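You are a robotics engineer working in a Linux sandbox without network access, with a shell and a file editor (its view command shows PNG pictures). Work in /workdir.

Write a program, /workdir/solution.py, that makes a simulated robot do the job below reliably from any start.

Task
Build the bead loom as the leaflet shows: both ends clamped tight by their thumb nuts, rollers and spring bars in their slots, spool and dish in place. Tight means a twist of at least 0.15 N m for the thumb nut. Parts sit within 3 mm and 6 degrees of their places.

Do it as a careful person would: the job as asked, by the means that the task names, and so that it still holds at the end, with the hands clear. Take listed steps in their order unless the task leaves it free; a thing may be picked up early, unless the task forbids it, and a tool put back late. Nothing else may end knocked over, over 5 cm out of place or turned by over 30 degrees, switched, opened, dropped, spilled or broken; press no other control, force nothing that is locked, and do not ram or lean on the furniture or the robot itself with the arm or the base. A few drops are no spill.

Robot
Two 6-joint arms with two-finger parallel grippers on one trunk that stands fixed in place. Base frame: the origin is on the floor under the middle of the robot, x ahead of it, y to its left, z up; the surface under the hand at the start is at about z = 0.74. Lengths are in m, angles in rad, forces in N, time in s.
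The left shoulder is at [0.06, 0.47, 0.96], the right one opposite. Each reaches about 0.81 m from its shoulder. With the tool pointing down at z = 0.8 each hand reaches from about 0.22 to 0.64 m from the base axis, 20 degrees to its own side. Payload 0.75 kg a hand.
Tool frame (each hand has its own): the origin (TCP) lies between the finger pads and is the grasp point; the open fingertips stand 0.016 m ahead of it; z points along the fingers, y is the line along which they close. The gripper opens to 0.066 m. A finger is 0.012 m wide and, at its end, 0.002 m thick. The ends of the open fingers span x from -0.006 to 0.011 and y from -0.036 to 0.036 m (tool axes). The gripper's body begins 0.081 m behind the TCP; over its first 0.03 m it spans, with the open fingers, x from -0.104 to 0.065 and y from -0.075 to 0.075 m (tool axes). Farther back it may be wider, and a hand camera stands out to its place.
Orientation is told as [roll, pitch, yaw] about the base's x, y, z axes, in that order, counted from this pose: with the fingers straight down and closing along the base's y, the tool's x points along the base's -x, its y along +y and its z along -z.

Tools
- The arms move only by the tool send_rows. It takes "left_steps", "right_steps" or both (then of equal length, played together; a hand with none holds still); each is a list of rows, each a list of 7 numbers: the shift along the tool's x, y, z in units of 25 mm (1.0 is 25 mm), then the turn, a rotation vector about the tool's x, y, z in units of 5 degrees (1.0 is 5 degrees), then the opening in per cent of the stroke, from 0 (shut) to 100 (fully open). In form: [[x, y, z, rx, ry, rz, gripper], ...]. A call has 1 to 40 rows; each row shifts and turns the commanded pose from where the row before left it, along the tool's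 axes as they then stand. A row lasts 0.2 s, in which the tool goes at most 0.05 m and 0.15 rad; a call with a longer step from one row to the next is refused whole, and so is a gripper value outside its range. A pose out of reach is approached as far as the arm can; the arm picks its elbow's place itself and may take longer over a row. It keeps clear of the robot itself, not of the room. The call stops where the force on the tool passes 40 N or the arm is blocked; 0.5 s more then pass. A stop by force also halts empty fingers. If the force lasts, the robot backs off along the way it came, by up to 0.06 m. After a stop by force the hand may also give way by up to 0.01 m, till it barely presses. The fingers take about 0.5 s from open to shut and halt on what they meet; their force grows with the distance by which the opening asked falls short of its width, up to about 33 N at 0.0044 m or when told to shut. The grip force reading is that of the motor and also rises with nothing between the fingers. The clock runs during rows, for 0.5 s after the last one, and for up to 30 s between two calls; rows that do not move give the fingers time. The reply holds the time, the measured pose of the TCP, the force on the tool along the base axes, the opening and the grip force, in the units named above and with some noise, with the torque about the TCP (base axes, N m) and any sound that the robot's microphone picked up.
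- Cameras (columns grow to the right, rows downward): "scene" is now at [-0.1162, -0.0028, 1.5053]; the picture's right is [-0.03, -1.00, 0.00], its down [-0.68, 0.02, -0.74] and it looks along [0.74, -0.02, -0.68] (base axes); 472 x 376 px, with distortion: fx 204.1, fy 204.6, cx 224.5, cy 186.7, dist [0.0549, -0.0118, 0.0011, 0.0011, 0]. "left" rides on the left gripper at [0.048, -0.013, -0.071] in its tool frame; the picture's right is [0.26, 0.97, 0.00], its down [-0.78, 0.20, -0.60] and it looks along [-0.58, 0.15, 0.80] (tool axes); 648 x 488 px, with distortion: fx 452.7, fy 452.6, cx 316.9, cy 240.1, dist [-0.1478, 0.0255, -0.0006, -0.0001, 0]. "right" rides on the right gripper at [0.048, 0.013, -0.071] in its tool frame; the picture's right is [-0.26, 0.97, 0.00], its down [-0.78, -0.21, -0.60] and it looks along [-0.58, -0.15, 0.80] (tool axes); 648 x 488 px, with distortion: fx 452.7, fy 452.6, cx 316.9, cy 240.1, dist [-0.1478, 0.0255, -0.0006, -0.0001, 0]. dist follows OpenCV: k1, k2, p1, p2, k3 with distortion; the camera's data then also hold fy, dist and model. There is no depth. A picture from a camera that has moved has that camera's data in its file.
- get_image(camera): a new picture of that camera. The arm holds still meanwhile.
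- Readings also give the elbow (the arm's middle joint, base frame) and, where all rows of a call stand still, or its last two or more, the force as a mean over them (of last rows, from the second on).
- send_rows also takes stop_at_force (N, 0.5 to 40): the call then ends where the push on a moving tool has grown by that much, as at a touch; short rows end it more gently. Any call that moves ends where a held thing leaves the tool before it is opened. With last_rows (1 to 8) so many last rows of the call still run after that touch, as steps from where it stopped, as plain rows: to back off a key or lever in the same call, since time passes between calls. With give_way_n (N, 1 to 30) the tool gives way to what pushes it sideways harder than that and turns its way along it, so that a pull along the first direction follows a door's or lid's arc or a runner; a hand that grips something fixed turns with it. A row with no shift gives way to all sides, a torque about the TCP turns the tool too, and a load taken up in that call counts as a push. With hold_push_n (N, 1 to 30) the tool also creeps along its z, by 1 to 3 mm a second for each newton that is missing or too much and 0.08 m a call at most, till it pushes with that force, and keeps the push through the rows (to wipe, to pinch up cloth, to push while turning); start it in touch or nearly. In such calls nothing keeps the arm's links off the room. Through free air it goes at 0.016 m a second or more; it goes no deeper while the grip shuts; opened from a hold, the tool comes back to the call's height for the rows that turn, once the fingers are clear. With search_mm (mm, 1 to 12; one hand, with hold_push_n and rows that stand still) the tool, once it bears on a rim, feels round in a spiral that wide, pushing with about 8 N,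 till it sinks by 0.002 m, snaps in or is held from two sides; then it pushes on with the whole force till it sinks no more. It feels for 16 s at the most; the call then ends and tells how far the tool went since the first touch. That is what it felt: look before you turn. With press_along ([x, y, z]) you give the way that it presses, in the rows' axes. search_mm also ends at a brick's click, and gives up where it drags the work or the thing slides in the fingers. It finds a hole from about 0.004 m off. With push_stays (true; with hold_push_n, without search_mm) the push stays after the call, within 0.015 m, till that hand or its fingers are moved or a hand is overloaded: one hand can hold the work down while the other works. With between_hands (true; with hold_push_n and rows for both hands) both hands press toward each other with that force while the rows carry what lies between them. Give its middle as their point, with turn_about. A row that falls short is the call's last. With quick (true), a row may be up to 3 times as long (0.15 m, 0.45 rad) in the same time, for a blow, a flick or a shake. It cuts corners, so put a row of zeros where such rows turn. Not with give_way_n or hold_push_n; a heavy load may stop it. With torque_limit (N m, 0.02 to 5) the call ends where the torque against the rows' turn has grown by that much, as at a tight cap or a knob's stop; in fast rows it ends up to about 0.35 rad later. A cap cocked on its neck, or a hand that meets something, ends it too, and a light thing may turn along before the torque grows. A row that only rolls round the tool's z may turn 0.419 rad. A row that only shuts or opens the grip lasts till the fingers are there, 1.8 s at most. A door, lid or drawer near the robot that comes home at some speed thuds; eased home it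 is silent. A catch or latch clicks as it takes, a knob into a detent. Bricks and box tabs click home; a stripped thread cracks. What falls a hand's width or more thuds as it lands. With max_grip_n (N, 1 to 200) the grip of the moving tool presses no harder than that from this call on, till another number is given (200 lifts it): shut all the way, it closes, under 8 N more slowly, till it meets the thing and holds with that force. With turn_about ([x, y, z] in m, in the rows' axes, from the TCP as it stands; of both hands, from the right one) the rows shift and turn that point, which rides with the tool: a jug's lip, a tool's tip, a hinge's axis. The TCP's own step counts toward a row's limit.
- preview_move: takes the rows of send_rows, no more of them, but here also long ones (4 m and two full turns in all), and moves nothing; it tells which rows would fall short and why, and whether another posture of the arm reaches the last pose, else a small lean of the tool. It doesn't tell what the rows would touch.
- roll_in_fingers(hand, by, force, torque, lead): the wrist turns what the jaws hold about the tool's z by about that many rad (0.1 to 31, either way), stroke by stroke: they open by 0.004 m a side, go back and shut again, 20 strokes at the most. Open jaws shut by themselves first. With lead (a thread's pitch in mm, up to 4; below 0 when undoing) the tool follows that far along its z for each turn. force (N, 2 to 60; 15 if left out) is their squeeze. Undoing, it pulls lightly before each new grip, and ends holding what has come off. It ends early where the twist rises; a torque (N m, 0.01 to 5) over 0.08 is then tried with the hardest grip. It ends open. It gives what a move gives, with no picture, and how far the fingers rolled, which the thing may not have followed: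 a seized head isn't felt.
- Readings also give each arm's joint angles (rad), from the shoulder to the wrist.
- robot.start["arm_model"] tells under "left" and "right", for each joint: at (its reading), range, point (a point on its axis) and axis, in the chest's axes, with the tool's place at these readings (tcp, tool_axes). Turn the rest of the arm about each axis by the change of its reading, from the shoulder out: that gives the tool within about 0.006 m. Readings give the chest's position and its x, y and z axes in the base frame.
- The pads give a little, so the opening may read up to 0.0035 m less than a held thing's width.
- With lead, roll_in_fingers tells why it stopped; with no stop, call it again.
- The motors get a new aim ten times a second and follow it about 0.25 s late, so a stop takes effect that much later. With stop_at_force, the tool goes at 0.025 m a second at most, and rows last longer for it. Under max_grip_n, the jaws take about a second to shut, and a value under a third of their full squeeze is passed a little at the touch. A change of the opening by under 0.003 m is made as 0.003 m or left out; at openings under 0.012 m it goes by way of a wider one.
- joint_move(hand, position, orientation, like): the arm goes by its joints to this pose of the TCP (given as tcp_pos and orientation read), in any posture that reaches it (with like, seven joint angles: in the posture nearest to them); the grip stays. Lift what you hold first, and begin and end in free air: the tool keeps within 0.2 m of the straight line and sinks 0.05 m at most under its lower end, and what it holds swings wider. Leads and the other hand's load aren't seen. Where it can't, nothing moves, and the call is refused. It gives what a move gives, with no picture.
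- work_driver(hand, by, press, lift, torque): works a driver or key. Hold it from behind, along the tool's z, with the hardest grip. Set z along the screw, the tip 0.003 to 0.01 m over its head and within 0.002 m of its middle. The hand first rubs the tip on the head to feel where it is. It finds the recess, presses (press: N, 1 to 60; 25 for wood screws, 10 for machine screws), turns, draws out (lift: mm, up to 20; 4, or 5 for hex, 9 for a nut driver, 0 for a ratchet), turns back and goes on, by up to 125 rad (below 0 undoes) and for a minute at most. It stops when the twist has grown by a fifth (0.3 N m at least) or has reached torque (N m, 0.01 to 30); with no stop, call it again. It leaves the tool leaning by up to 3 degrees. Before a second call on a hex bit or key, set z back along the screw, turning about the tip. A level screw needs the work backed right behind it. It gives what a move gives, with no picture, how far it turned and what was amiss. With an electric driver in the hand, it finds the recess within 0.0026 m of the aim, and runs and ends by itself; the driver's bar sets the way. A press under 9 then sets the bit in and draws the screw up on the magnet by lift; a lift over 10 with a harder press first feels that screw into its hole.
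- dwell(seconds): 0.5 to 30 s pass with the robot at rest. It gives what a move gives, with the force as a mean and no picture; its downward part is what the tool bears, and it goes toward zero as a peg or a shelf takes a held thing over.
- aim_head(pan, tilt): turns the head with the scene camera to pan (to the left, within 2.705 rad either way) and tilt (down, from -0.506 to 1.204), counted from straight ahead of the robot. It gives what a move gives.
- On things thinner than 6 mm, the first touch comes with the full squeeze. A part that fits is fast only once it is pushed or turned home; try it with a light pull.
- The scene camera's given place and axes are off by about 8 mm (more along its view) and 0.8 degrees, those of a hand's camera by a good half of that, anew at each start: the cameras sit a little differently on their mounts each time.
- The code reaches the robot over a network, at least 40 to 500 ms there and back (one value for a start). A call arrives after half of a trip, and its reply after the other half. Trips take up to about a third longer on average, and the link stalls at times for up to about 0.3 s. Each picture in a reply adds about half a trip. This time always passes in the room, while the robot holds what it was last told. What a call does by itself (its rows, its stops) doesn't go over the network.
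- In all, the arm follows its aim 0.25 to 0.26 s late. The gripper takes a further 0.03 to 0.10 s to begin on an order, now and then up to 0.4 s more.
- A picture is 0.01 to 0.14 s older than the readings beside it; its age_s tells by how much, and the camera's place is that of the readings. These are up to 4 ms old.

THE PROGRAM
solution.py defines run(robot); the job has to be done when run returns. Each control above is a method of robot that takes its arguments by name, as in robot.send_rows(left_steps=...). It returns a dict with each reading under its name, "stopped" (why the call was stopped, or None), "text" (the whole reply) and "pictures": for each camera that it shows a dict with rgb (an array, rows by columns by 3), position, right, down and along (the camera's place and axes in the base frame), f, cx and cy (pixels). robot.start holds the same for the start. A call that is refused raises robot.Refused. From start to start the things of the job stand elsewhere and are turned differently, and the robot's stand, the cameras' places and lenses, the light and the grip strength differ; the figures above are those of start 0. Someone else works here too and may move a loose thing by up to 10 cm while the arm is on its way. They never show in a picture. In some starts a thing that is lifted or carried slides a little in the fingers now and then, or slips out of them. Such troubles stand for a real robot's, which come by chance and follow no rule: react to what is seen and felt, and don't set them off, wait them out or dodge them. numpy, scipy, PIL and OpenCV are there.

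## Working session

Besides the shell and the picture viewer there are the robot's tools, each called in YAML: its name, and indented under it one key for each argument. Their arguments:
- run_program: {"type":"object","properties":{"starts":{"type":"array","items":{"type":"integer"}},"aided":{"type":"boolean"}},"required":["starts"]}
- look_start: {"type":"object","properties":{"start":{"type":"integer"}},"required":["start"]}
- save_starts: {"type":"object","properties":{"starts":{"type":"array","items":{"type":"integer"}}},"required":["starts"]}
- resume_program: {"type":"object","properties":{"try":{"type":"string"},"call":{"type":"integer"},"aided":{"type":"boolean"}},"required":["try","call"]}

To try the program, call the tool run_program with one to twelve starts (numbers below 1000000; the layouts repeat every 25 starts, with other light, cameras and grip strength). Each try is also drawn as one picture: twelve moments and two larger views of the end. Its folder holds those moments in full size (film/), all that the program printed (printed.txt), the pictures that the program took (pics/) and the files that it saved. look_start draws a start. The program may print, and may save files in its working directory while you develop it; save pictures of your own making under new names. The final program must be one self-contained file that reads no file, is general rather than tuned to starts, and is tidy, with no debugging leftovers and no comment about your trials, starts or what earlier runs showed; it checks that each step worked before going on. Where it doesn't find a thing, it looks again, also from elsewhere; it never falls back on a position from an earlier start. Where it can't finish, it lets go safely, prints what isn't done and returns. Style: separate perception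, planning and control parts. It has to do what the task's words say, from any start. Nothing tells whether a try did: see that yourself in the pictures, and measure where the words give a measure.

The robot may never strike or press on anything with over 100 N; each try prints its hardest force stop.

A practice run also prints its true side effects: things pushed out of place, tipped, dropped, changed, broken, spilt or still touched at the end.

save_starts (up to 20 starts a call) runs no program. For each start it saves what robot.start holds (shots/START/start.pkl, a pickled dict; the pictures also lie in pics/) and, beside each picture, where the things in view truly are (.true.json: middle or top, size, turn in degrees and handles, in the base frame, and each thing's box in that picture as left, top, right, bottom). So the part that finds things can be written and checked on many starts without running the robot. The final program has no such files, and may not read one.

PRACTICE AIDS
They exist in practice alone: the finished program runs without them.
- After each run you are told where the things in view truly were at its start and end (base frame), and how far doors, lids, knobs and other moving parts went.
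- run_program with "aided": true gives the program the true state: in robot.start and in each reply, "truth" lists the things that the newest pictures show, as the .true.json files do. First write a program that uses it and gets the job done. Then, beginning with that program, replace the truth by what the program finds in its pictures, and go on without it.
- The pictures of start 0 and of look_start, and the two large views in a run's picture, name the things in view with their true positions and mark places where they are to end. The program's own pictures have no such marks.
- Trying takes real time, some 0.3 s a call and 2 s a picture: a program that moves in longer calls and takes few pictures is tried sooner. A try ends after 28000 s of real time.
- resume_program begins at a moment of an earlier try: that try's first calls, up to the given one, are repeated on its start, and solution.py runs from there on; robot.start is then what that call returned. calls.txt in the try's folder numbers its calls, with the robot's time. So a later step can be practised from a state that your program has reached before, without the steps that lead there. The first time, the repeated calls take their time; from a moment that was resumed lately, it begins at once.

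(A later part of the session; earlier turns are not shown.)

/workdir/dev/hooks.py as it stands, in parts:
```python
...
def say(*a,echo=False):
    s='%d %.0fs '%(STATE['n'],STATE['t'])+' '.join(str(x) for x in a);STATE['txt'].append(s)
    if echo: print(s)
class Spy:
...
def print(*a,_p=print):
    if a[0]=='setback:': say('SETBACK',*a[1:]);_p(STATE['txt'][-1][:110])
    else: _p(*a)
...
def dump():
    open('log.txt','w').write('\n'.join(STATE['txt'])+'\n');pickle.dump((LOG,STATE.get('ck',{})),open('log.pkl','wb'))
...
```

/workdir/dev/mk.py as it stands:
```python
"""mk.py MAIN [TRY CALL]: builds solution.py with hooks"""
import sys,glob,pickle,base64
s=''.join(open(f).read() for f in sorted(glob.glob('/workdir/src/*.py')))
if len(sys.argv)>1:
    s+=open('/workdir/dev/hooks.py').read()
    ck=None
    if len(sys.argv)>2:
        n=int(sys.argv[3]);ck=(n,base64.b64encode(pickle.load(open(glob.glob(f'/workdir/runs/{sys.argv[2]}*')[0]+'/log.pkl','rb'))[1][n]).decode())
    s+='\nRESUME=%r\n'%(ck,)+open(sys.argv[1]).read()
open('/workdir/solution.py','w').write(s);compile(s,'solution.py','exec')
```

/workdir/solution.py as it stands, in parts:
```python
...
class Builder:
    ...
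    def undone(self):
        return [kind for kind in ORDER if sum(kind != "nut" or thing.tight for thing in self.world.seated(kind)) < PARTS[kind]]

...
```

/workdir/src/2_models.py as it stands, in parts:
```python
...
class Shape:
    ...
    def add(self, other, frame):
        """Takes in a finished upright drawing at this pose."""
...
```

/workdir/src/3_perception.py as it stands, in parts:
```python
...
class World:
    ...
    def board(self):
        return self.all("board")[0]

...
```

View /workdir/runs/039_start202/film.png

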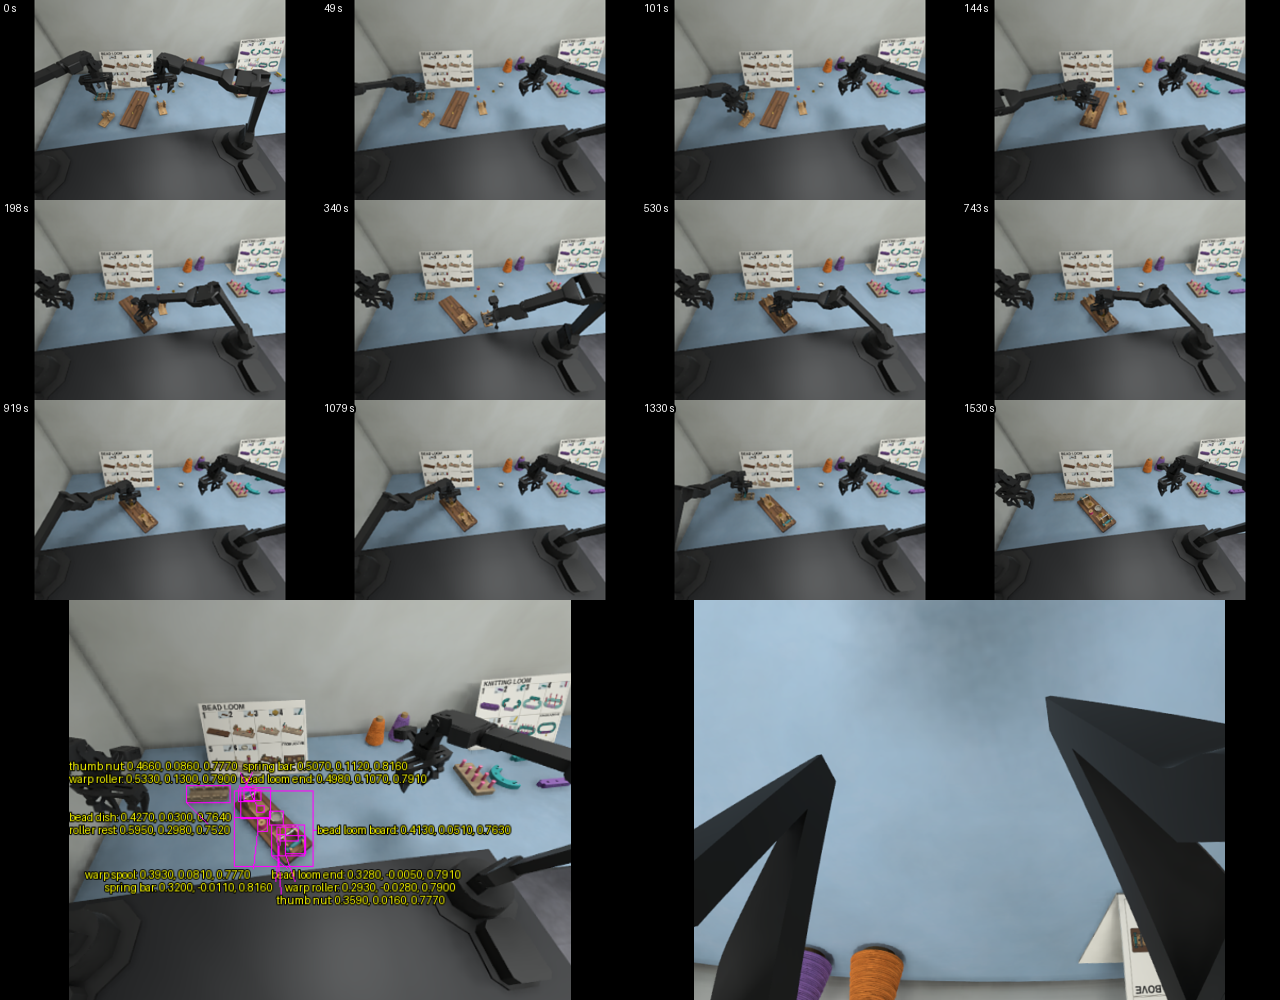

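```bash
cd /workdir; ls runs/039_start202 runs/039_start202/film; ls runs/039_start202/pics | tail -4; tail -5 runs/039_start202/calls.txt; ls dev; cat /tmp/tw.sh
```

```text
runs/039_start202:
calls.txt
film
film.png
pics
printed.txt
solution.py

runs/039_start202/film:
00_0s.png
01_49s.png
02_101s.png
03_144s.png
04_198s.png
05_340s.png
06_530s.png
07_743s.png
08_919s.png
09_1079s.png
10_1330s.png
11_1530s.png
869_left.json
869_left.png
871_left.json
871_left.png
810 1522.6 s get_image
811 1524.6 s send_rows
812 1524.7 s get_image
813 1528.8 s send_rows
814 1529.5 s send_rows
an1.py
an10.py
an11.py
an12.py
an13.py
an14.py
an15.py
an16.py
an17.py
an18.py
an19.py
an2.py
an20.py
an21.py
an22.py
an23.py
an24.py
an25.py
an26.py
an27.py
an28.py
an29.py
an3.py
an30.py
an31.py
an32.py
an33.py
an34.py
an4.py
an5.py
an6.py
an7.py
an8.py
an9.py
base.py
ck.py
drops.py
dry.py
e1.py
e10.py
e11.py
e12.py
e13.py
e14.py
e2.py
e3.py
e4.py
e5.py
e6.py
e7.py
e8.py
e9.py
ed.py
fr.py
geo.py
hooks.py
ins.py
kin.py
layouts.py
lib.py
m1.py
m10.py
m11.py
m12.py
m13.py
m14.py
m15.py
m16.py
m17.py
m18.py
m2.py
m3.py
m4.py
m5.py
m6.py
m7.py
m8.py
m9.py
mk.py
mont.py
multi.py
plot.py
show.py
t1.py
for d in "$@"; do echo "== $d"; grep -E "ratchet|TIGHTEN|SETBACK" runs/$d/log.txt | awk '{ if ($3=="ratchet") printf "%s%s ", $8, ($4=="(1,"?"*":""); else printf "\n%s %s: ", $1,$3 }' | grep -v "^$" | cut -c1-420; echo; done
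```

```bash
mkdir -p /workdir/dev && cd /workdir/dev && cat > tol.py <<'EOF'
"""Checks reported true end poses against the seats. Rows: start board(x y yaw) then kind x y z yaw ..."""
import sys, numpy as np
SEATS={'e':[(102,0,791),(-102,0,791)],'r':[(144.15,0,790),(-144.15,0,790)],'b':[(112.1,0,816),(-112.1,0,816)],
       'n':[(64,0,777),(-64,0,777)],'d':[(0,-26,764)],'s':[(0,36,777)]}
for line in sys.stdin:
    if not line.strip(): continue
    head,*parts=line.strip().split(';')
    s,bx,by,ba=map(float,head.split()); a=np.radians(ba); R=np.array([[np.cos(a),np.sin(a)],[-np.sin(a),np.cos(a)]])
    worst=(0,'');wa=0;used=set()
    for p in parts:
        k,*v=p.split();v=list(map(float,v));loc=np.r_[R@(np.array(v[:2])-[bx,by]),v[2]]
        d=[np.linalg.norm(loc-q) for q in SEATS[k]];i=int(np.argmin(d));used.add((k,i));worst=max(worst,(round(d[i],1),k))
        if k in 'erb':
            e=(v[3]-ba-(180*i if k=='e' else 0));m=360 if k=='e' else 180;wa=max(wa,abs((e+m/2)%m-m/2))
    print(int(s),'seats filled',len(used),'worst mm',worst,'worst deg',wa)
EOF
python tol.py <<'EOF'
200 418 48 35; e 334 -10 791 -145; r 300 -35 790 -145; b 326 -17 816 -145; e 502 106 791 35; r 537 130 790 -145; b 510 111 816 -145; d 433 27 764; s 397 77 777; n 470 84 777; n 365 11 777
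201 349 126 110; e 384 30 791 -70; r 299 261 790 -70; b 310 231 816 -70; e 314 222 791 110; r 398 -9 790 -70; b 387 21 816 -70; d 373 135 764; s 315 114 777; n 371 66 777; n 327 187 777
202 413 51 33; e 328 -5 791 -147; r 293 -28 790 -147; b 320 -11 816 -147; e 498 107 791 33; r 533 130 790 -147; b 507 112 816 -147; d 427 30 764; s 393 81 777; n 466 86 777; n 359 16 777
203 410 55 35; e 493 114 791 36; r 292 -29 790 -145; b 318 -10 816 -145; e 326 -4 791 -145; r 527 137 790 -144; b 502 119 816 -144; d 425 34 764; s 389 84 777; n 462 92 777; n 357 18 777
204 427 93 39; e 507 157 791 38; r 315 2 790 -142; b 340 22 816 -142; e 348 28 791 -142; r 539 182 790 -142; b 515 162 816 -142; d 444 73 764; s 405 121 777; n 477 133 777; n 377 52 777
205 395 42 -145; e 311 -16 791 -146; r 514 123 790 -145; b 488 106 816 -145; e 479 100 791 35; r 277 -40 790 -146; b 303 -22 816 -146; d 380 64 764; s 416 13 777; n 342 6 777; n 448 79 777
206 415 71 37; e 334 10 791 -143; r 531 157 790 -143; b 326 4 816 -143; e 497 133 791 37; r 300 -15 790 -143; b 505 138 816 -143; d 431 51 764; s 394 100 777; n 467 110 777; n 364 33 777
207 390 43 40; e 311 -22 791 -140; r 279 -50 790 -140; b 476 114 816 -141; e 468 108 791 39; r 501 134 790 -141; b 304 -29 816 -140; d 406 22 764; s 367 71 777; n 340 2 777; n 439 84 777
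208 367 88 58; e 421 175 791 57; r 444 210 790 -123; b 427 183 816 -123; e 313 2 791 -122; r 291 -34 790 -122; b 308 -7 816 -122; d 389 75 764; s 336 107 777; n 401 143 777; n 333 34 777
209 411 93 -148; e 324 40 791 -148; r 288 17 790 -148; b 316 34 816 -148; e 497 147 791 31; r 533 169 790 -149; b 506 152 816 -149; d 397 115 764; s 430 63 777; n 356 60 777; n 465 127 777
210 407 88 -145; e 323 30 791 -145; r 526 169 790 -145; b 316 24 816 -145; e 491 146 791 35; r 289 5 790 -145; b 499 151 816 -145; d 392 109 764; s 428 59 777; n 460 124 777; n 355 51 777
211 390 66 -149; e 478 118 791 32; r 268 -9 790 -149; b 295 7 816 -149; e 303 13 791 -149; r 514 140 790 -148; b 487 123 816 -148; d 377 89 764; s 409 35 777; n 336 33 777; n 445 99 777
EOF
grep -n "hardest\|force" /workdir/runs/039_start202/printed.txt | head -3; sed -n 1,60p hooks.py
```

```text
200 seats filled 10 worst mm (np.float64(1.3), 'b') worst deg 0
201 seats filled 10 worst mm (np.float64(0.9), 'n') worst deg 0
202 seats filled 10 worst mm (np.float64(1.4), 'b') worst deg 0
203 seats filled 10 worst mm (np.float64(1.3), 'r') worst deg 1.0
204 seats filled 10 worst mm (np.float64(1.8), 'b') worst deg 1.0
205 seats filled 10 worst mm (np.float64(1.9), 'r') worst deg 1.0
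206 seats filled 10 worst mm (np.float64(1.2), 'r') worst deg 0
207 seats filled 10 worst mm (np.float64(1.8), 'r') worst deg 1.0
208 seats filled 10 worst mm (np.float64(0.8), 'd') worst deg 1.0
209 seats filled 10 worst mm (np.float64(1.2), 'n') worst deg 1.0
210 seats filled 10 worst mm (np.float64(1.9), 'r') worst deg 0
211 seats filled 10 worst mm (np.float64(1.7), 'r') worst deg 1.0


# ---- development hooks ----
import pickle,base64,zlib,time,traceback
np.set_printoptions(precision=2,suppress=True,linewidth=200)
LOG=[];STATE={'n':0,'t':0,'txt':[]}
def say(*a,echo=False):
    s='%d %.0fs '%(STATE['n'],STATE['t'])+' '.join(str(x) for x in a);STATE['txt'].append(s)
    if echo: print(s)
class Spy:
    def __init__(s,robot): s.__dict__['r']=robot
    def __getattr__(s,k):
        v=getattr(s.r,k)
        if not callable(v) or k=='Refused': return v
        def f(**kw):
            STATE['n']+=1;r=v(**kw);STATE['t']=r.get('t',STATE['t'])
            if k=='get_image': STATE['pic']=STATE['n']
            elif k!='send_rows' or r.get('stopped') or r.get('sound') or 'sound' in r['text']: say(k,{a:b for a,b in kw.items() if 'steps' not in a and a not in('like','position','orientation')},'stopped:',r.get('stopped'),'' if k=='joint_move' else [l for l in r['text'].split('\n') if not l.startswith(('left_','right_','chest','head','t:'))])
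            return r
        return f
LOOMS={'loom'+''.join(map(str,s)):draw_loom(s) for s in[(),(0,),(1,),(0,1)]}
def kind_of(sh): return [k for k,v in {**SHAPES,**LOOMS}.items() if v is sh][0]
def wrap_(cls,name,after=None,before=None):
    f=getattr(cls,name)
    def g(self,*a,**k):
        if before: before(self,*a,**k)
        r=f(self,*a,**k)
        if after: after(self,r,*a,**k)
        return r
    setattr(cls,name,g)
U6=np.r_[[MM]*3,[DEG]*3]
def _look(arm,v): v.no=STATE['pic'];v.width=arm.width
wrap_(Arm,'look',_look)
def _match(f,m,g,*a,**k):
    v=f.view;held=f.mask is v.covered
    LOG.append(dict(tag='fit',no=v.no,hand=v.hand,kind=kind_of(f.shape),camera=v.camera,tool=v.tool,joints=v.joints,width=v.width,tint=v.tint,guess=g.frame,spread=g.spread,axes=g.axes,frame=m.frame,merit=m.merit,held=held,blockers=[(kind_of(s),T) for s,T in f.blockers[:len(f.blockers)-held]]))
    say('  fit',v.no,kind_of(f.shape),'held'*held,'m%.2f e%.2f p%.2f s%.2f'%(m.merit,m.edges,m.paint,m.sight),g.axes.T@offset(g.frame,m.frame)/U6)
wrap_(Fitter,'match',_match)
def _follow(arm,r,legs,*a,**k):
    g=legs[-1][-1];T=arm.calibration.tool(g)
    LOG.append(dict(tag='go',n=STATE['n'],hand=arm.hand,goal=g,q=arm.joints,aim=arm.aim,heading=arm.heading,force=arm.reply[arm.hand+'_ft_force'],t=STATE['t']))
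    say('  go',arm.hand[0],arm.tool[:3,3]*1e3,'err',offset(T,arm.tool)/U6,'F',arm.reply[arm.hand+'_ft_force'],'w%.1f'%(arm.width*1e3))
wrap_(Arm,'follow',_follow)
wrap_(Arm,'grip',lambda arm,r,o:say('  grip %.1f -> %.1f'%(o*1e3,arm.width*1e3),arm.reply[arm.hand+'_gripper_force'],arm.tool[:3,3]*1e3))
wrap_(Arm,'ratchet',lambda arm,r,*a:say('  ratchet',a[1:],'twist',r,'w%.1f'%(arm.width*1e3),arm.reply[arm.hand+'_gripper_force'],arm.tool[:3,3]*1e3))
_cal=calibrate
def calibrate(c,S):
    e=_cal(c,S);say('  cal',e.round(1));return e
def _desc(x):
    if isinstance(x,(Thing,Seat)): return '%s%s'%(x.kind,(x.frame[:3,3]*1e3).round(1))
    if isinstance(x,Arm): return x.hand
    if isinstance(x,Move): return '%s %s->%s cost %.1f lean %.0f'%(x.arm.hand,_desc(x.thing),_desc(x.seat),x.cost,np.degrees(np.arcsin(x.grip.local[0,2])))
    return ''
for _n in('take','lift','release','bring','insert','slide_board','carry_out','tighten','search','inspect','recover','confirm'):
    if hasattr(Builder,_n): wrap_(Builder,_n,before=(lambda n:lambda b,*a,**k:say(n.upper(),*map(_desc,a)))(_n))
wrap_(Builder,'advance',before=lambda b:checkpoint(b))
def print(*a,_p=print):
    if a[0]=='setback:': say('SETBACK',*a[1:]);_p(STATE['txt'][-1][:110])
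    else: _p(*a)
def checkpoint(b):
```

```bash
cd /workdir; bash /tmp/tw.sh $(cd runs; ls -d 038_*) | cut -c1-260; cat dev/m13.py dev/m14.py dev/m15.py | head -120
```

```text
== 038_start104
197 TIGHTEN: 0.03 0.07 0.06 0.06 0.08 0.02 0.08 0.1 0.05 0.09 0.08 0.02 0.04 0.05 0.02 0.02 0.21 0.2* 0.51* 0.19* 0.2* 0.23* 0.2* 0.36* 0.19* 0.21* 0.29* 0.26* 0.18* 
300 TIGHTEN: 0.09 0.07 0.08 0.1 0.06 0.11 0.11 0.11 0.12 0.09 0.09 0.11 0.08 0.05 0.08 0.04 0.26 0.22* 0.24* 0.25* 0.29* 0.24* 0.23* 0.24* 0.28* 

== 038_start112
200 TIGHTEN: 0.07 0.07 0.0 0.0 0.04 0.04 0.08 0.06 0.02 0.01 0.01 0.0 0.07 0.06 0.07 0.03 0.15 0.17 0.21 0.14* 0.18* 0.18* 0.28* 0.18* 0.17* 0.25* 0.2* 0.2* 0.23* 0.17* 0.18* 0.26* 0.16* 0.24* 0.19* 
316 TIGHTEN: 0.09 0.06 0.11 0.04 0.03 0.07 0.08 0.03 0.01 0.06 0.07 0.02 0.07 0.06 0.02 0.11 0.18 0.23 0.25* 0.23* 0.22* 0.24* 0.19* 0.26* 0.19* 0.21* 
379 SETBACK: 
383 TIGHTEN: 0.23* 

== 038_start114
97 SETBACK: 
184 TIGHTEN: 0.06 0.08 0.06 0.01 0.02 0.04 0.06 0.03 0.07 0.05 0.07 0.06 0.06 0.02 0.03 0.16 0.13 0.18 0.19 0.17 0.19 0.14 0.15 0.18 0.16* 0.16* 0.18* 0.14* 0.15* 0.11* 0.15* 0.11* 0.1* 0.09* 0.13* 0.07* 0.17* 0.11* 0.16* 0.16* 0.18* 0.17* 0.18* 0.15* 0.13* 
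327 TIGHTEN: 0.09 -0.03 0.07 -0.01 0.06 0.1 0.06 0.01 0.05 0.0 0.04 0.01 0.03 0.1 0.04 0.07 0.2 0.16 0.14 0.17 0.19* 0.14* 0.1* 0.2* 0.25* 0.2* 0.19* 0.17* 0.09* 0.19* 0.22* 0.21* 0.11* 0.1* 

== 038_start116
189 TIGHTEN: 0.02 0.09 0.03 0.05 0.09 0.02 0.03 0.04 0.06 0.06 0.0 0.02 0.1 0.08 0.03 0.18 0.18 0.15 0.18 0.19 0.17 0.14 0.16 0.16 0.14* 0.17* 0.2* 0.21* 0.16* 0.16* 0.19* 0.2* 0.19* 0.17* 0.2* 0.19* 0.23* 0.15* 
300 TIGHTEN: 0.04 0.01 0.1 0.05 0.13 0.12 0.09 0.01 0.06 0.13 0.09 0.09 0.07 0.08 0.0 0.09 0.21 0.22* 0.18* 0.24* 0.23* 0.23* 0.21* 0.13* 0.14* 0.27* 0.27* 

== 038_start118
69 SETBACK: 
210 TIGHTEN: -0.02 0.06 0.07 0.08 0.05 0.0 -0.02 -0.01 0.06 0.07 0.1 0.06 0.03 0.0 0.06 0.2 0.22 0.24* 0.3* 0.24* 0.27* 0.27* 0.27* 
318 TIGHTEN: -0.01 0.03 0.0 0.02 0.03 0.03 0.08 -0.02 0.11 -0.01 0.05 -0.02 0.05 0.05 0.03 0.25 0.19 0.2 0.18 0.19 0.25 0.18* 0.23* 0.22* 0.22* 0.21* 0.23* 0.2* 0.24* 0.22* 0.21* 

== 038_start123
186 TIGHTEN: 0.04 0.07 0.06 0.04 0.09 0.0 0.09 0.05 0.02 0.03 0.03 0.01 0.08 0.05 0.05 0.05 0.24 0.25* 0.24* 0.23* 0.17* 0.22* 0.21* 0.19* 0.27* 0.23* 
331 TIGHTEN: 0.01 0.02 0.02 0.05 0.01 0.02 0.1 0.13 0.07 0.04 0.05 0.08 
362 SETBACK: 
415 TIGHTEN: 0.0 0.02 0.07 0.23 0.2 0.08 
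440 SETBACK: 
468 TIGHTEN: 
482 SETBACK: 
486 TIGHTEN: 0.14 0.23 0.16* 0.29* 0.25* 0.21* 0.26* 0.27* 

== 038_start124
162 TIGHTEN: 0.06 0.01 0.07 0.05 0.05 -0.01 0.1 0.05 0.05 0.02 0.07 0.03 0.0 0.06 0.06 0.03 0.23 0.18* 0.28* 0.23* 0.18* 0.24* 0.21* 0.19* 0.21* 0.17* 0.23* 0.24* 0.19* 
262 TIGHTEN: 0.09 0.09 0.07 0.06 0.05 0.04 0.09 0.07 0.03 0.03 0.01 0.03 0.08 0.04 0.06 0.04 0.2 0.17 0.19 0.26 0.16* 0.18* 0.18* 0.17* 0.22* 0.19* 0.18* 0.2* 0.12* 0.22* 0.18* 0.19* 0.2* 0.22* 0.17* 0.19* 

== 038_start125
185 TIGHTEN: 0.07 0.0 0.06 0.07 0.04 0.01 0.07 0.0 0.04 0.06 0.06 0.06 0.07 0.04 0.04 0.21 0.26* 0.27* 0.25* 0.17* 0.19* 0.17* 0.19* 0.16* 0.24* 0.13* 0.2* 0.21* 0.2* 
280 TIGHTEN: 0.0 0.01 0.09 0.04 0.08 0.07 0.03 0.03 0.07 0.06 0.04 0.03 0.03 0.03 0.03 0.02 0.23 0.18* 0.2* 0.21* 0.12* 0.16* 0.2* 0.22* 0.22* 0.21* 0.2* 0.15* 0.18* 0.19* 

== 038_start126
167 TIGHTEN: 0.02 0.1 0.08 0.13 0.04 0.06 0.09 0.08 0.1 0.11 0.08 0.07 0.08 0.11 0.05 0.11 0.23 0.18* 0.22* 0.19* 0.16* 0.23* 0.14* 0.23* 0.15* 0.16* 0.23* 0.17* 0.23* 0.21* 0.14* 0.21* 
320 TIGHTEN: 0.03 0.03 0.06 0.09 0.08 0.0 0.08 0.02 0.03 0.03 0.04 0.04 0.02 0.08 0.05 0.16 0.16 0.19 0.2 0.2 0.22 0.24* 0.21* 0.2* 0.23* 0.25* 0.19* 0.2* 0.23* 0.04* 0.19* 0.22* 0.23* 

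== 038_start127
226 TIGHTEN: 0.06 0.03 0.1 0.13 0.09 0.07 0.05 0.03 0.06 0.08 0.02 0.05 0.07 0.1 0.09 0.07 0.3 0.29* 0.28* 0.3* 0.29* 0.22* 0.28* 
325 TIGHTEN: 0.04 -0.03 0.04 0.08 0.03 0.05 0.01 0.03 0.01 -0.01 0.02 0.1 0.04 0.03 0.01 0.0 0.28 0.27* 0.18* 0.2* 0.21* 0.14* 0.22* 0.13* 0.29* 0.24* 0.29* 0.27* 

== 038_start129
164 TIGHTEN: 0.08 0.03 0.09 0.1 0.04 0.04 0.11 0.05 0.11 0.1 0.06 0.03 0.02 0.08 0.01 0.06 0.28 0.23* 0.18* 0.3* 0.28* 0.33* 0.29* 
241 TIGHTEN: 0.03 0.07 0.05 0.09 0.04 -0.01 0.03 0.02 0.09 0.05 0.03 0.06 -0.01 0.04 0.01 0.07 0.22 0.29* 0.18* 0.24* 0.24* 0.21* 0.26* 0.3* 0.28* 

== 038_start130
183 TIGHTEN: 0.03 0.07 0.04 0.08 0.06 0.05 0.04 0.02 0.06 0.04 0.09 0.08 0.12 0.04 0.07 0.04 0.23 0.23* 0.22* 0.22* 0.22* 0.16* 0.18* 0.16* 0.18* 0.11* 0.18* 0.2* 0.24* 0.17* 0.2* 
306 TIGHTEN: 0.01 0.07 0.05 0.08 0.03 0.09 0.05 0.05 0.07 0.04 0.1 0.04 0.05 0.03 0.06 0.06 0.2 0.19 0.21 0.16* 0.18* 0.2* 0.15* 0.23* 0.21* 0.22* 0.16* 0.23* 0.16* 0.21* 0.17* 0.19* 0.19* 

def truth(arm):
    r=arm.robot.get_image(camera=arm.hand);T=r['truth'];T=T['things'] if isinstance(T,dict) else T
    p=arm.tool[:3,3];n=min([t for t in T if t['name']=='thumb nut'],key=lambda t:np.linalg.norm(t['centre']-p));b=[t for t in T if t['name']=='bead loom board'][0]
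    return n,b
def run(robot):
    global PADS
    robot=Spy(robot);b=restore(robot,*RESUME);W=b.world
    try:
        nut=[n for n in W.seated('nut') if not n.tight][0];arm,local=plan_tightening(b.arms,nut)
        stance=lambda:levelled(nut.seat)@local
        def yaw():
            N,B=truth(arm);return (N['yaw']-B['yaw'])%360,B['yaw']
        def centre():
            arm.grip(opening_for('nut'));W.follow_nut(arm.look(),nut)
        def stroke(tool,kind,**opt):
            goal=arm.calibration.joints(tool@shift(*PADS)@spin(SWING*Z)@shift(*-PADS))
            arm.heading,arm.opening=np.zeros(6),.0327 if kind!='wide' else .042
            arm.aim=goal+arm.lead(goal);rows=arm.rows_to([arm.aim],.012)
            R=lambda a:arm.row(spin(a*Z))
            rows+=[arm.row(),R(-SWING),R(-SWING),arm.row()];arm.opening=0
            if kind=='plain': rows+=[arm.row(),R(SWING),R(SWING)]
            if kind=='slow': rows+=[arm.row()]+[R(SWING/12)]*24
            if kind in('impact','wide'): rows+=[R(SWING/2)]*4
            if kind=='rock': rows+=[arm.row()]+[R(SWING/2),R(-SWING/4)]*8
            arm.send(rows,max_grip_n=200,turn_about=PADS.tolist(),**opt)
            for bias in arm.biases.values(): bias[:5]+=.3*np.clip(goal-arm.joints,-.015,.015)[:5]
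            p=carry(inverse(arm.tool)@levelled(nut.seat),[0,0,0])/MM
            return '%.2f x%.1f t%.1f w%.1f %d/%d'%(arm.reply[arm.hand+'_moment'][2],p[0],p[2]-16,arm.width*1e3,*yaw())
        arm.ratchet(stance(),5,.0327,200);print(yaw())
        about=lambda v:shift(3.2*MM,0,11.5*MM)@spin(v)@shift(-3.2*MM,0,-11.5*MM)
        I=np.eye(4)
        for name,T,kind in [('plain',I,'plain'),('slow',I,'slow'),('impact',I,'impact'),('wide',I,'wide'),('rock',I,'rock'),('deep',shift(0,0,4*MM),'plain'),('shallow',shift(0,0,-4*MM),'plain'),
                ('x+4',shift(4*MM,0,0),'plain'),('x-4',shift(-4*MM,0,0),'plain'),('x+6',shift(6*MM,0,0),'plain'),('x-6',shift(-6*MM,0,0),'plain'),('rx',about(6*DEG*X),'plain'),('ry',about(8*DEG*Y),'plain')]:
            out=[]
            for k in range(3):
                if k==0: centre()
                try: out.append(stroke(stance()@T,kind))
                except Setback as e:
                    out.append('STOP');arm.grip(opening_for('nut'));arm.go(raised(stance(),.06));arm.regain_track();b.refit(b.look_at(arm,nut.middle,.17,stance()[:3,:3]),W.board);b.approach(arm,nut,stance())
            print(name,' | '.join(out))
    except Exception: say(traceback.format_exc()[-500:],echo=True)
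    dump()
def truth(arm):
    r=arm.robot.get_image(camera=arm.hand);T=r['truth'];T=T['things'] if isinstance(T,dict) else T
    p=arm.tool[:3,3];n=min([t for t in T if t['name']=='thumb nut'],key=lambda t:np.linalg.norm(t['centre']-p));b=[t for t in T if t['name']=='bead loom board'][0]
    return n,b
def run(robot):
    robot=Spy(robot);b=restore(robot,*RESUME);W=b.world
    try:
        nut=[n for n in W.seated('nut') if not n.tight][0];arm,local=plan_tightening(b.arms,nut)
        stance=lambda:levelled(nut.seat)@local
        def yaw():
            N,B=truth(arm);return (N['yaw']-B['yaw'])%360
        def centre():
            arm.grip(opening_for('nut'));W.follow_nut(arm.look(),nut);arm.settle(stance(),1.2*MM)
        def sweep(name,sq,steps,every=4):
            centre()
            if sq: arm.opening=0;arm.send([arm.row()],max_grip_n=sq)
            q0=arm.joints[5];c=0;out=[]
            for i,d in enumerate(steps):
                c+=d;arm.sent=arm.sent+[0,0,0,0,0,d*DEG];arm.send([arm.row(spin(d*DEG*Z))],turn_about=PADS.tolist())
                out.append('%.2f/%.2f'%(c-(arm.joints[5]-q0)/DEG,arm.reply[arm.hand+'_moment'][2])+('[%d]'%yaw() if i%every==every-1 else ''))
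            say(name,arm.reply[arm.hand+'_gripper_force'],'w%.1f'%(arm.width*1e3),' '.join(out));print(name,'done')
        S=[2]*6+[-2]*8+[2]*6
        sweep('air',0,S,99);sweep('free8',9,S,7);sweep('free24',200,S,7)
        for i in range(6):
            y=yaw()
            if 160<y<215: break
            arm.ratchet(stance(),1,.0327,200)
        print(y)
        while y>185:
            centre();arm.opening=0;arm.send([arm.row()]+[arm.row(spin(10*DEG*Z))]*2,turn_about=PADS.tolist());arm.sent=arm.sent+[0,0,0,0,0,20*DEG];y=yaw()
        F=[2]*16
        sweep('s5',5,F,2);sweep('s5',5,F,4);sweep('s9',9,F,4);sweep('s16',16,F,4);sweep('s24',200,F,4);sweep('back24',200,[-2]*16,2);sweep('fwd24',200,[2]*20,2)
    except Exception: say(traceback.format_exc()[-500:],echo=True)
    dump()
def truth(arm):
    r=arm.robot.get_image(camera=arm.hand);T=r['truth'];T=T['things'] if isinstance(T,dict) else T
    p=arm.tool[:3,3];n=min([t for t in T if t['name']=='thumb nut'],key=lambda t:np.linalg.norm(t['centre']-p));b=[t for t in T if t['name']=='bead loom board'][0]
    return n,b
def run(robot):
    global PADS
    robot=Spy(robot);b=restore(robot,*RESUME);W=b.world
    try:
        nut=[n for n in W.seated('nut') if not n.tight][0];arm,local=plan_tightening(b.arms,nut)
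        stance=lambda:levelled(nut.seat)@local
        def yaw():
            N,B=truth(arm);return (N['yaw']-B['yaw'])%360,B['yaw']
        def centre():
            arm.grip(opening_for('nut'));W.follow_nut(arm.look(),nut)
        def stroke(tool,kind,**opt):
            goal=arm.calibration.joints(tool@shift(*PADS)@spin(SWING*Z)@shift(*-PADS))
            arm.heading,arm.opening=np.zeros(6),.0327 if kind!='wide' else .042
            arm.aim=goal+arm.lead(goal);rows=arm.rows_to([arm.aim],.012)
            R=lambda a:arm.row(spin(a*Z))
            rows+=[arm.row(),R(-SWING),R(-SWING),arm.row()];arm.opening=0
            if kind=='plain': rows+=[arm.row(),R(SWING),R(SWING)]
            if kind=='slow': rows+=[arm.row()]+[R(SWING/16)]*32
            if kind=='jerk': rows+=[arm.row()]+[R(SWING/4),arm.row(),arm.row(),arm.row()]*8
            arm.send(rows,max_grip_n=200,turn_about=PADS.tolist(),**opt)
            for bias in arm.biases.values(): bias[:5]+=.3*np.clip(goal-arm.joints,-.015,.015)[:5]
            p=carry(inverse(arm.tool)@levelled(nut.seat),[0,0,0])/MM
            return '%.2f x%.1f t%.1f w%.1f %d/%d'%(arm.reply[arm.hand+'_moment'][2],p[0],p[2]-16,arm.width*1e3,*yaw())
        arm.ratchet(stance(),5,.0327,200);print(yaw())
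        about=lambda v:shift(3.2*MM,0,11.5*MM)@spin(v)@shift(-3.2*MM,0,-11.5*MM)
        I=np.eye(4)
        for name,T,kind in [('plain',I,'plain')]+[('slow',I,'slow')]*2+[('jerk',I,'jerk')]*2+[('slow',I,'slow')]*2:
            out=[]
            for k in range(3):
                if k==0 or arm.width<.0243: centre()
                try: out.append(stroke(stance()@T,kind))
                except Setback as e:
                    out.append('STOP');arm.grip(opening_for('nut'));arm.go(raised(stance(),.06));arm.regain_track();b.refit(b.look_at(arm,nut.middle,.17,stance()[:3,:3]),W.board);b.approach(arm,nut,stance())
            print(name,' | '.join(out))
    except Exception: say(traceback.format_exc()[-500:],echo=True)
    dump()
```

```bash
cd /workdir; for d in runs/02[5-9]*; do echo "=== $d"; cut -c1-230 $d/printed.txt | head -24; done; grep -h -E " (air|free8|free24|s5|s9|s16|s24|back24|fwd24) " runs/02[5-9]*/log.txt | cut -c1-420; grep -n "SWING\b.*=\|^PADS\|PADS,\? *=" src/*.py
```

```text
=== runs/025_start6
y0 (161.0, 34.0)
(347.0, 35.0)
ck 386
0.02/301/35 0.03/255/35 0.02/208/35 0.09/162/36 0.14/144/36 0.16/144/36 0.08/144/36 0.14/144/36 0.19/144/36 0.12/144/36 0.10/143/36 0.15/144/35 0.16/143/35 0.20/143/36 0.14/143/35 0.09/142/36 0.09/143/35 0.12/142/36 0.18/142/36 0.
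=== runs/026_start6
(150.0, 35.0)
plain 0.11 x3.9 t4.8 w25.1 145/36 | 0.06 x6.4 t7.9 w25.2 145/35 | 0.10 x4.6 t5.4 w25.1 146/35
slow 0.18 x2.7 t6.2 w25.0 144/36 | 0.19 x3.8 t6.8 w25.0 144/35 | 0.18 x3.4 t7.2 w25.0 143/35
impact 0.13 x2.9 t8.8 w25.0 142/35 | 0.11 x4.3 t8.4 w25.1 142/35 | 0.13 x4.4 t6.5 w25.1 141/36
wide 0.13 x1.6 t3.3 w25.1 142/35 | 0.09 x2.7 t4.5 w25.1 141/36 | 0.19 x3.8 t6.0 w25.1 141/35
rock -0.14 x1.8 t3.3 w25.0 141/36 | -0.01 x0.4 t5.6 w24.3 140/34 | -0.08 x1.6 t6.5 w24.3 140/33
deep 0.15 x6.4 t9.3 w25.2 141/32 | 0.13 x5.9 t5.7 w25.2 140/33 | 0.13 x3.6 t2.6 w25.4 140/33
shallow 0.08 x2.1 t3.5 w25.4 139/34 | 0.10 x2.1 t4.5 w25.1 140/33 | 0.08 x3.0 t5.7 w25.4 139/34
x+4 0.14 x-2.9 t3.9 w24.7 140/33 | 0.14 x-1.1 t6.8 w24.8 139/33 | 0.16 x1.6 t9.2 w25.4 139/33
x-4 0.16 x8.0 t11.3 w25.1 140/32 | 0.28 x10.5 t10.2 w25.0 139/32 | 0.10 x7.3 t8.6 w25.2 139/32
x+6 -0.01 x-14.8 t2.4 w0.0 138/33 | 0.00 x-6.1 t5.4 w0.0 138/34 | 0.02 x1.0 t9.0 w0.0 139/36
x-6 0.00 x13.5 t10.0 w0.0 138/38 | 0.00 x10.2 t9.0 w0.0 139/38 | -0.04 x10.6 t8.8 w0.0 138/39
rx -0.07 x3.1 t3.4 w0.0 139/40 | 0.01 x4.0 t3.1 w0.0 139/40 | -0.04 x3.1 t5.6 w0.0 139/40
ry -0.04 x2.2 t8.9 w0.0 139/40 | -0.04 x2.6 t8.5 w0.0 139/40 | 0.00 x2.0 t5.4 w0.0 139/40
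=== runs/027_start6
air done
free8 done
free24 done
199.0
s5 done
s5 done
s9 done
s16 done
s24 done
back24 done
fwd24 done
=== runs/028_start6
(146.0, 35.0)
plain 0.12 x5.5 t6.1 w25.2 145/35 | 0.05 x6.1 t8.8 w25.2 145/35 | 0.09 x4.7 t6.1 w25.2 145/35
slow 0.16 x2.7 t5.8 w25.0 144/35 | 0.12 x3.0 t7.1 w25.0 143/35 | 0.13 x4.2 t6.5 w25.0 142/35
slow 0.09 x2.6 t4.9 w25.0 141/35 | 0.14 x3.1 t6.1 w25.0 140/35 | 0.13 x3.2 t6.7 w25.0 139/35
jerk 0.15 x3.4 t7.8 w25.0 138/35 | 0.16 x3.4 t6.7 w25.0 137/35 | 0.12 x2.5 t4.1 w25.0 137/35
jerk 0.12 x3.2 t6.2 w25.0 136/35 | 0.12 x2.6 t3.7 w25.0 136/35 | 0.10 x3.5 t7.3 w25.0 135/35
slow 0.17 x3.4 t3.8 w24.8 135/35 | 0.20 x2.6 t5.3 w25.0 134/35 | 0.24 x3.2 t6.4 w25.1 134/34
slow 0.21 x4.0 t7.5 w25.0 134/34 | 0.16 x4.2 t7.1 w25.0 133/34 | 0.15 x2.3 t5.9 w25.1 133/34
=== runs/029_start18
235 461s SETBACK the nut doesn't get tight
421 984s SETBACK the left arm was stopped: stopped in row 37 (left hand): the held thing left the tool; the co
427 991s SETBACK the board isn't where it was
636 1366s finished
=== runs/029_start19
445 1084s SETBACK no room to grip the spool
532 1232s finished
=== runs/029_start20
518 1031s finished
=== runs/029_start21
417 967s SETBACK no room to grip the bar
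542 1149s finished
=== runs/029_start22
407 1013s SETBACK the left arm was stopped: stopped in row 23 (left hand): the held thing left the tool; the c
664 1559s finished
=== runs/029_start23
63 139s SETBACK the board isn't where it was
100 218s SETBACK a board can't be found
149 327s SETBACK the board isn't where it was
209 464s SETBACK the board isn't where it was
221 490s SETBACK no room to put the end down
223 494s SETBACK no room to put the end down
225 496s SETBACK no room to put the end down
not done: end, nut, roller, bar, spool, dish
231 512s finished
=== runs/029_start24
220 468s SETBACK the nut isn't where it was
317 747s SETBACK the board isn't where it was
517 998s finished
=== runs/029_start38
474 1108s finished
411 827s air 0.1 w38.0 -0.02/0.03 0.39/0.04 -0.12/0.01 0.42/0.04 -0.15/-0.01 0.12/0.00 -0.36/0.01 -0.21/-0.02 -0.21/0.02 -0.32/-0.04 -0.32/-0.04 -0.32/-0.01 -0.32/-0.02 -0.30/-0.02 0.38/0.03 0.27/-0.03 0.29/0.01 0.29/0.00 -0.10/-0.02 0.15/0.03
439 852s free8 7.3 w25.4 0.19/0.01 -0.05/-0.01 0.12/0.03 0.01/-0.02 0.44/-0.01 0.36/-0.05 -0.35/0.00[339] -0.60/-0.04 -0.63/-0.04 -0.61/-0.05 -0.20/0.00 -0.68/-0.09 -0.71/-0.10 -0.49/0.01[353] 0.34/0.00 0.30/0.10 0.13/0.01 0.19/0.00 0.41/0.05 0.24/-0.02
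466 875s free24 24.2 w25.0 0.74/-0.03 0.74/0.04 0.24/-0.02 0.48/0.01 0.51/0.03 0.92/0.03 -0.29/-0.07[333] -0.10/-0.04 -0.35/-0.02 -0.30/-0.01 -0.17/-0.03 -0.18/-0.02 -0.02/0.00 -0.28/-0.08[347] 0.61/0.05 0.78/0.10 0.45/-0.01 0.34/-0.01 0.78/0.07 1.02/0.05
509 914s s5 5.7 w25.6 0.23/-0.01 -0.17/0.00[177] 0.16/0.05 0.31/-0.01[174] 0.12/0.03 -0.25/-0.02[172] -0.00/-0.02 0.53/0.10[170] 0.10/-0.02 0.40/0.07[169] 0.22/0.04 0.13/-0.03[169] 0.43/0.07 0.02/0.04[168] 0.29/0.03 0.03/0.00[168]
535 936s s5 6.0 w25.6 0.80/0.03 0.49/0.02 0.78/0.05 0.90/0.04[167] 0.82/0.05 0.64/0.09 0.42/0.04 0.60/0.03[166] 0.33/0.02 0.49/0.06 0.78/0.06 0.39/0.01[165] 0.70/0.05 0.38/0.08 0.45/0.01 0.79/0.05[165]
561 958s s9 7.7 w25.4 0.75/0.07 0.84/0.07 0.40/0.05 0.69/0.01[164] 0.64/0.08 0.68/0.06 0.57/0.06 0.77/0.08[163] 0.84/0.09 1.05/0.14 1.15/0.14 0.78/0.08[163] 0.89/0.09 0.69/0.03 0.45/0.07 1.20/0.10[161]
587 981s s16 13.8 w25.1 1.17/0.11 0.93/0.12 0.87/0.14 0.93/0.07[158] 1.01/0.08 0.82/0.14 0.90/0.08 1.17/0.11[156] 0.91/0.03 0.67/0.04 0.75/0.08 1.00/0.08[155] 1.06/0.08 0.97/0.10 1.10/0.13 0.92/0.08[154]
613 1002s s24 23.7 w24.4 0.98/0.17 0.77/0.06 0.91/0.14 0.61/0.18[149] 1.09/0.17 0.66/0.16 0.76/0.15 1.01/0.20[149] 0.91/0.13 0.35/0.09 0.78/0.14 0.68/0.16[148] 0.85/0.14 0.98/0.20 1.38/0.21 0.61/0.15[146]
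642 1024s back24 23.4 w24.8 -1.83/-0.18 -1.86/-0.16[147] -1.65/-0.10 -1.58/-0.10[147] -1.53/-0.11 -1.52/-0.18[148] -1.55/-0.16 -1.61/-0.16[151] -1.12/-0.13 -1.31/-0.14[155] -1.37/-0.14 -1.41/-0.07[159] -1.11/-0.11 -1.32/-0.08[163] -0.93/-0.07 -0.83/-0.08[167]
678 1052s fwd24 24.4 w24.2 0.58/0.01 0.70/0.08[163] 1.01/0.09 0.48/0.00[160] 1.10/0.12 1.02/0.11[158] 1.42/0.12 0.97/0.08[154] 1.20/0.13 1.38/0.07[152] 1.12/0.08 1.28/0.15[150] 1.16/0.16 1.54/0.16[149] 0.63/0.09 1.08/0.15[149] 1.47/0.17 0.53/0.04[148] 0.85/0.13 1.05/0.13[148]
src/4_planning.py:11:SWING = 0.41
src/4_planning.py:12:PADS = np.array([3.2 * MM, 0, 0])
```

```bash
cd /workdir; grep -l "roll_in_fingers" runs/*/calls.txt | head -20; grep -h "roll_in_fingers" runs/*/log.txt runs/*/printed.txt 2>/dev/null | cut -c1-420 | head -30; sed -n 60,100p dev/hooks.py; cat dev/m7.py
```

```text
runs/014_start2/calls.txt
190 360s roll_in_fingers {'hand': 'right', 'by': 12.56, 'force': 12, 'torque': 0.25, 'lead': 1.0} stopped: the grip shut on nothing ['fingers rolled: 1.71', 'strokes: 2', 'stopped: the grip shut on nothing']
def checkpoint(b):
    def enc(o):
        if isinstance(o,Shape): return kind_of(o)
        if isinstance(o,Spy): return 'robot'
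        if isinstance(o,View): return 'view:'+o.hand
    import io;f=io.BytesIO();p=pickle.Pickler(f);p.persistent_id=lambda o:enc(o) or ('class:'+o.__name__ if isinstance(o,type) and globals().get(o.__name__) is o and o.__name__ in OWN else None);p.dump(b)
    STATE.setdefault('ck',{})[STATE['n']]=zlib.compress(f.getvalue());say('CHECKPOINT')
OWN=('Builder','Arm','World','Thing','Seat','Clutter','Calibration','Kinematics','Sighting','Grip','Move')
def restore(robot,n,data):
    import io;u=pickle.Unpickler(io.BytesIO(zlib.decompress(base64.b64decode(data))))
    u.persistent_load=lambda k:robot if k=='robot' else None if k.startswith('view:') else globals()[k[6:]] if k.startswith('class:') else {**SHAPES,**LOOMS}[k]
    STATE['n']=n;b=u.load()
    for t in b.world.things+sum(b.world.lost,[]): t.__dict__.setdefault('goes',0)
    if 'patch' in globals(): patch(b)
    return b
def dump():
    open('log.txt','w').write('\n'.join(STATE['txt'])+'\n');pickle.dump((LOG,STATE.get('ck',{})),open('log.pkl','wb'))
def _unm(w,r,v,t): say('  unmoved',t.kind,r)
wrap_(World,'unmoved',_unm)
PATIENCE=4
_run=run;_B=Builder.__init__
def run(robot):
    robot=Spy(robot)
    if RESUME:
        b=restore(robot,*RESUME);b.robot=robot
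        Builder.__init__=lambda s,r:s.__dict__.update(b.__dict__)
    try: _run(robot);say('finished',echo=True)
    except Exception: say(traceback.format_exc()[-500:],echo=True)
    dump()
```

```bash
cd /workdir; cp solution.py final_039.py; cat > dev/m19.py <<'EOF'
class Enough(Exception): pass
def true_nut(b,nut):
    r=b.robot.get_image(camera='scene' if b.active is None else b.active.hand);T=r['truth'];T=T['things'] if isinstance(T,dict) else T
    ns=[t for t in T if t['name']=='thumb nut'];bs=[t for t in T if t['name']=='bead loom board']
    if not ns or not bs: return None
    n=min(ns,key=lambda t:np.linalg.norm(np.array(t['centre'])-nut.middle))
    return '%d(z%.0f)'%((n['yaw']-bs[0]['yaw'])%360,n['centre'][2]*1e3-777)
OUT_=[]
_turn=Builder.turn_nut
def turn_nut(b,arm,nut,stance,strokes,slowness):
    if not OUT_: OUT_.append('begin %s:'%true_nut(b,nut))
    tw=_turn(b,arm,nut,stance,strokes,slowness)
    OUT_.append('%s%.2f/%s'%('' if strokes>1 else 's' if slowness>1 else 'f',tw,true_nut(b,nut)));STATE['F']=arm.reply[arm.hand+'_gripper_force']
    return tw
Builder.turn_nut=turn_nut
_tighten=Builder.tighten
def tighten(b,nut):
    try: _tighten(b,nut)
    finally:
        say('NUT grip',STATE.get('F'),' '.join(OUT_));OUT_.clear()
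    if 'nut' not in b.undone(): raise Enough
Builder.tighten=tighten
_run=run
def run(robot):
    try: _run(Spy(robot))
    except Enough: pass
    except Exception: say(traceback.format_exc()[-500:],echo=True)
    dump()
EOF
python dev/mk.py dev/m19.py; grep -h "ratchet" runs/03[3-8]*/log.txt | awk '{print $10}' | sort -n | awk '{a[NR]=$1} END{print a[int(NR*.01)],a[int(NR*.1)],a[int(NR*.5)],a[NR]}'; for d in runs/03[3-8]*; do echo -n "$(basename $d) "; grep "ratchet (1," $d/log.txt | awk '{s+=$8;g+=$10;n++} END{if(n)printf "%.3f %.1f %d\n",s/n,g/n,n; else print ""}'; done | sort -k2 -n | head -14
```

```text
20.8 21.9 25.5 31.7
036_start117 
037_start117 0.134 21.0 27
035_start117 0.137 21.0 20
038_start114 0.152 22.0 35
035_start109 0.156 22.9 42
034_start106 0.159 25.3 32
035_start114 0.160 22.1 39
033_start54 0.171 23.0 36
035_start115 0.171 26.0 30
034_start101 0.179 25.6 27
033_start62 0.180 21.0 30
034_start105 0.182 25.6 31
035_start112 0.187 27.0 26
033_start66 0.189 22.1 26
```

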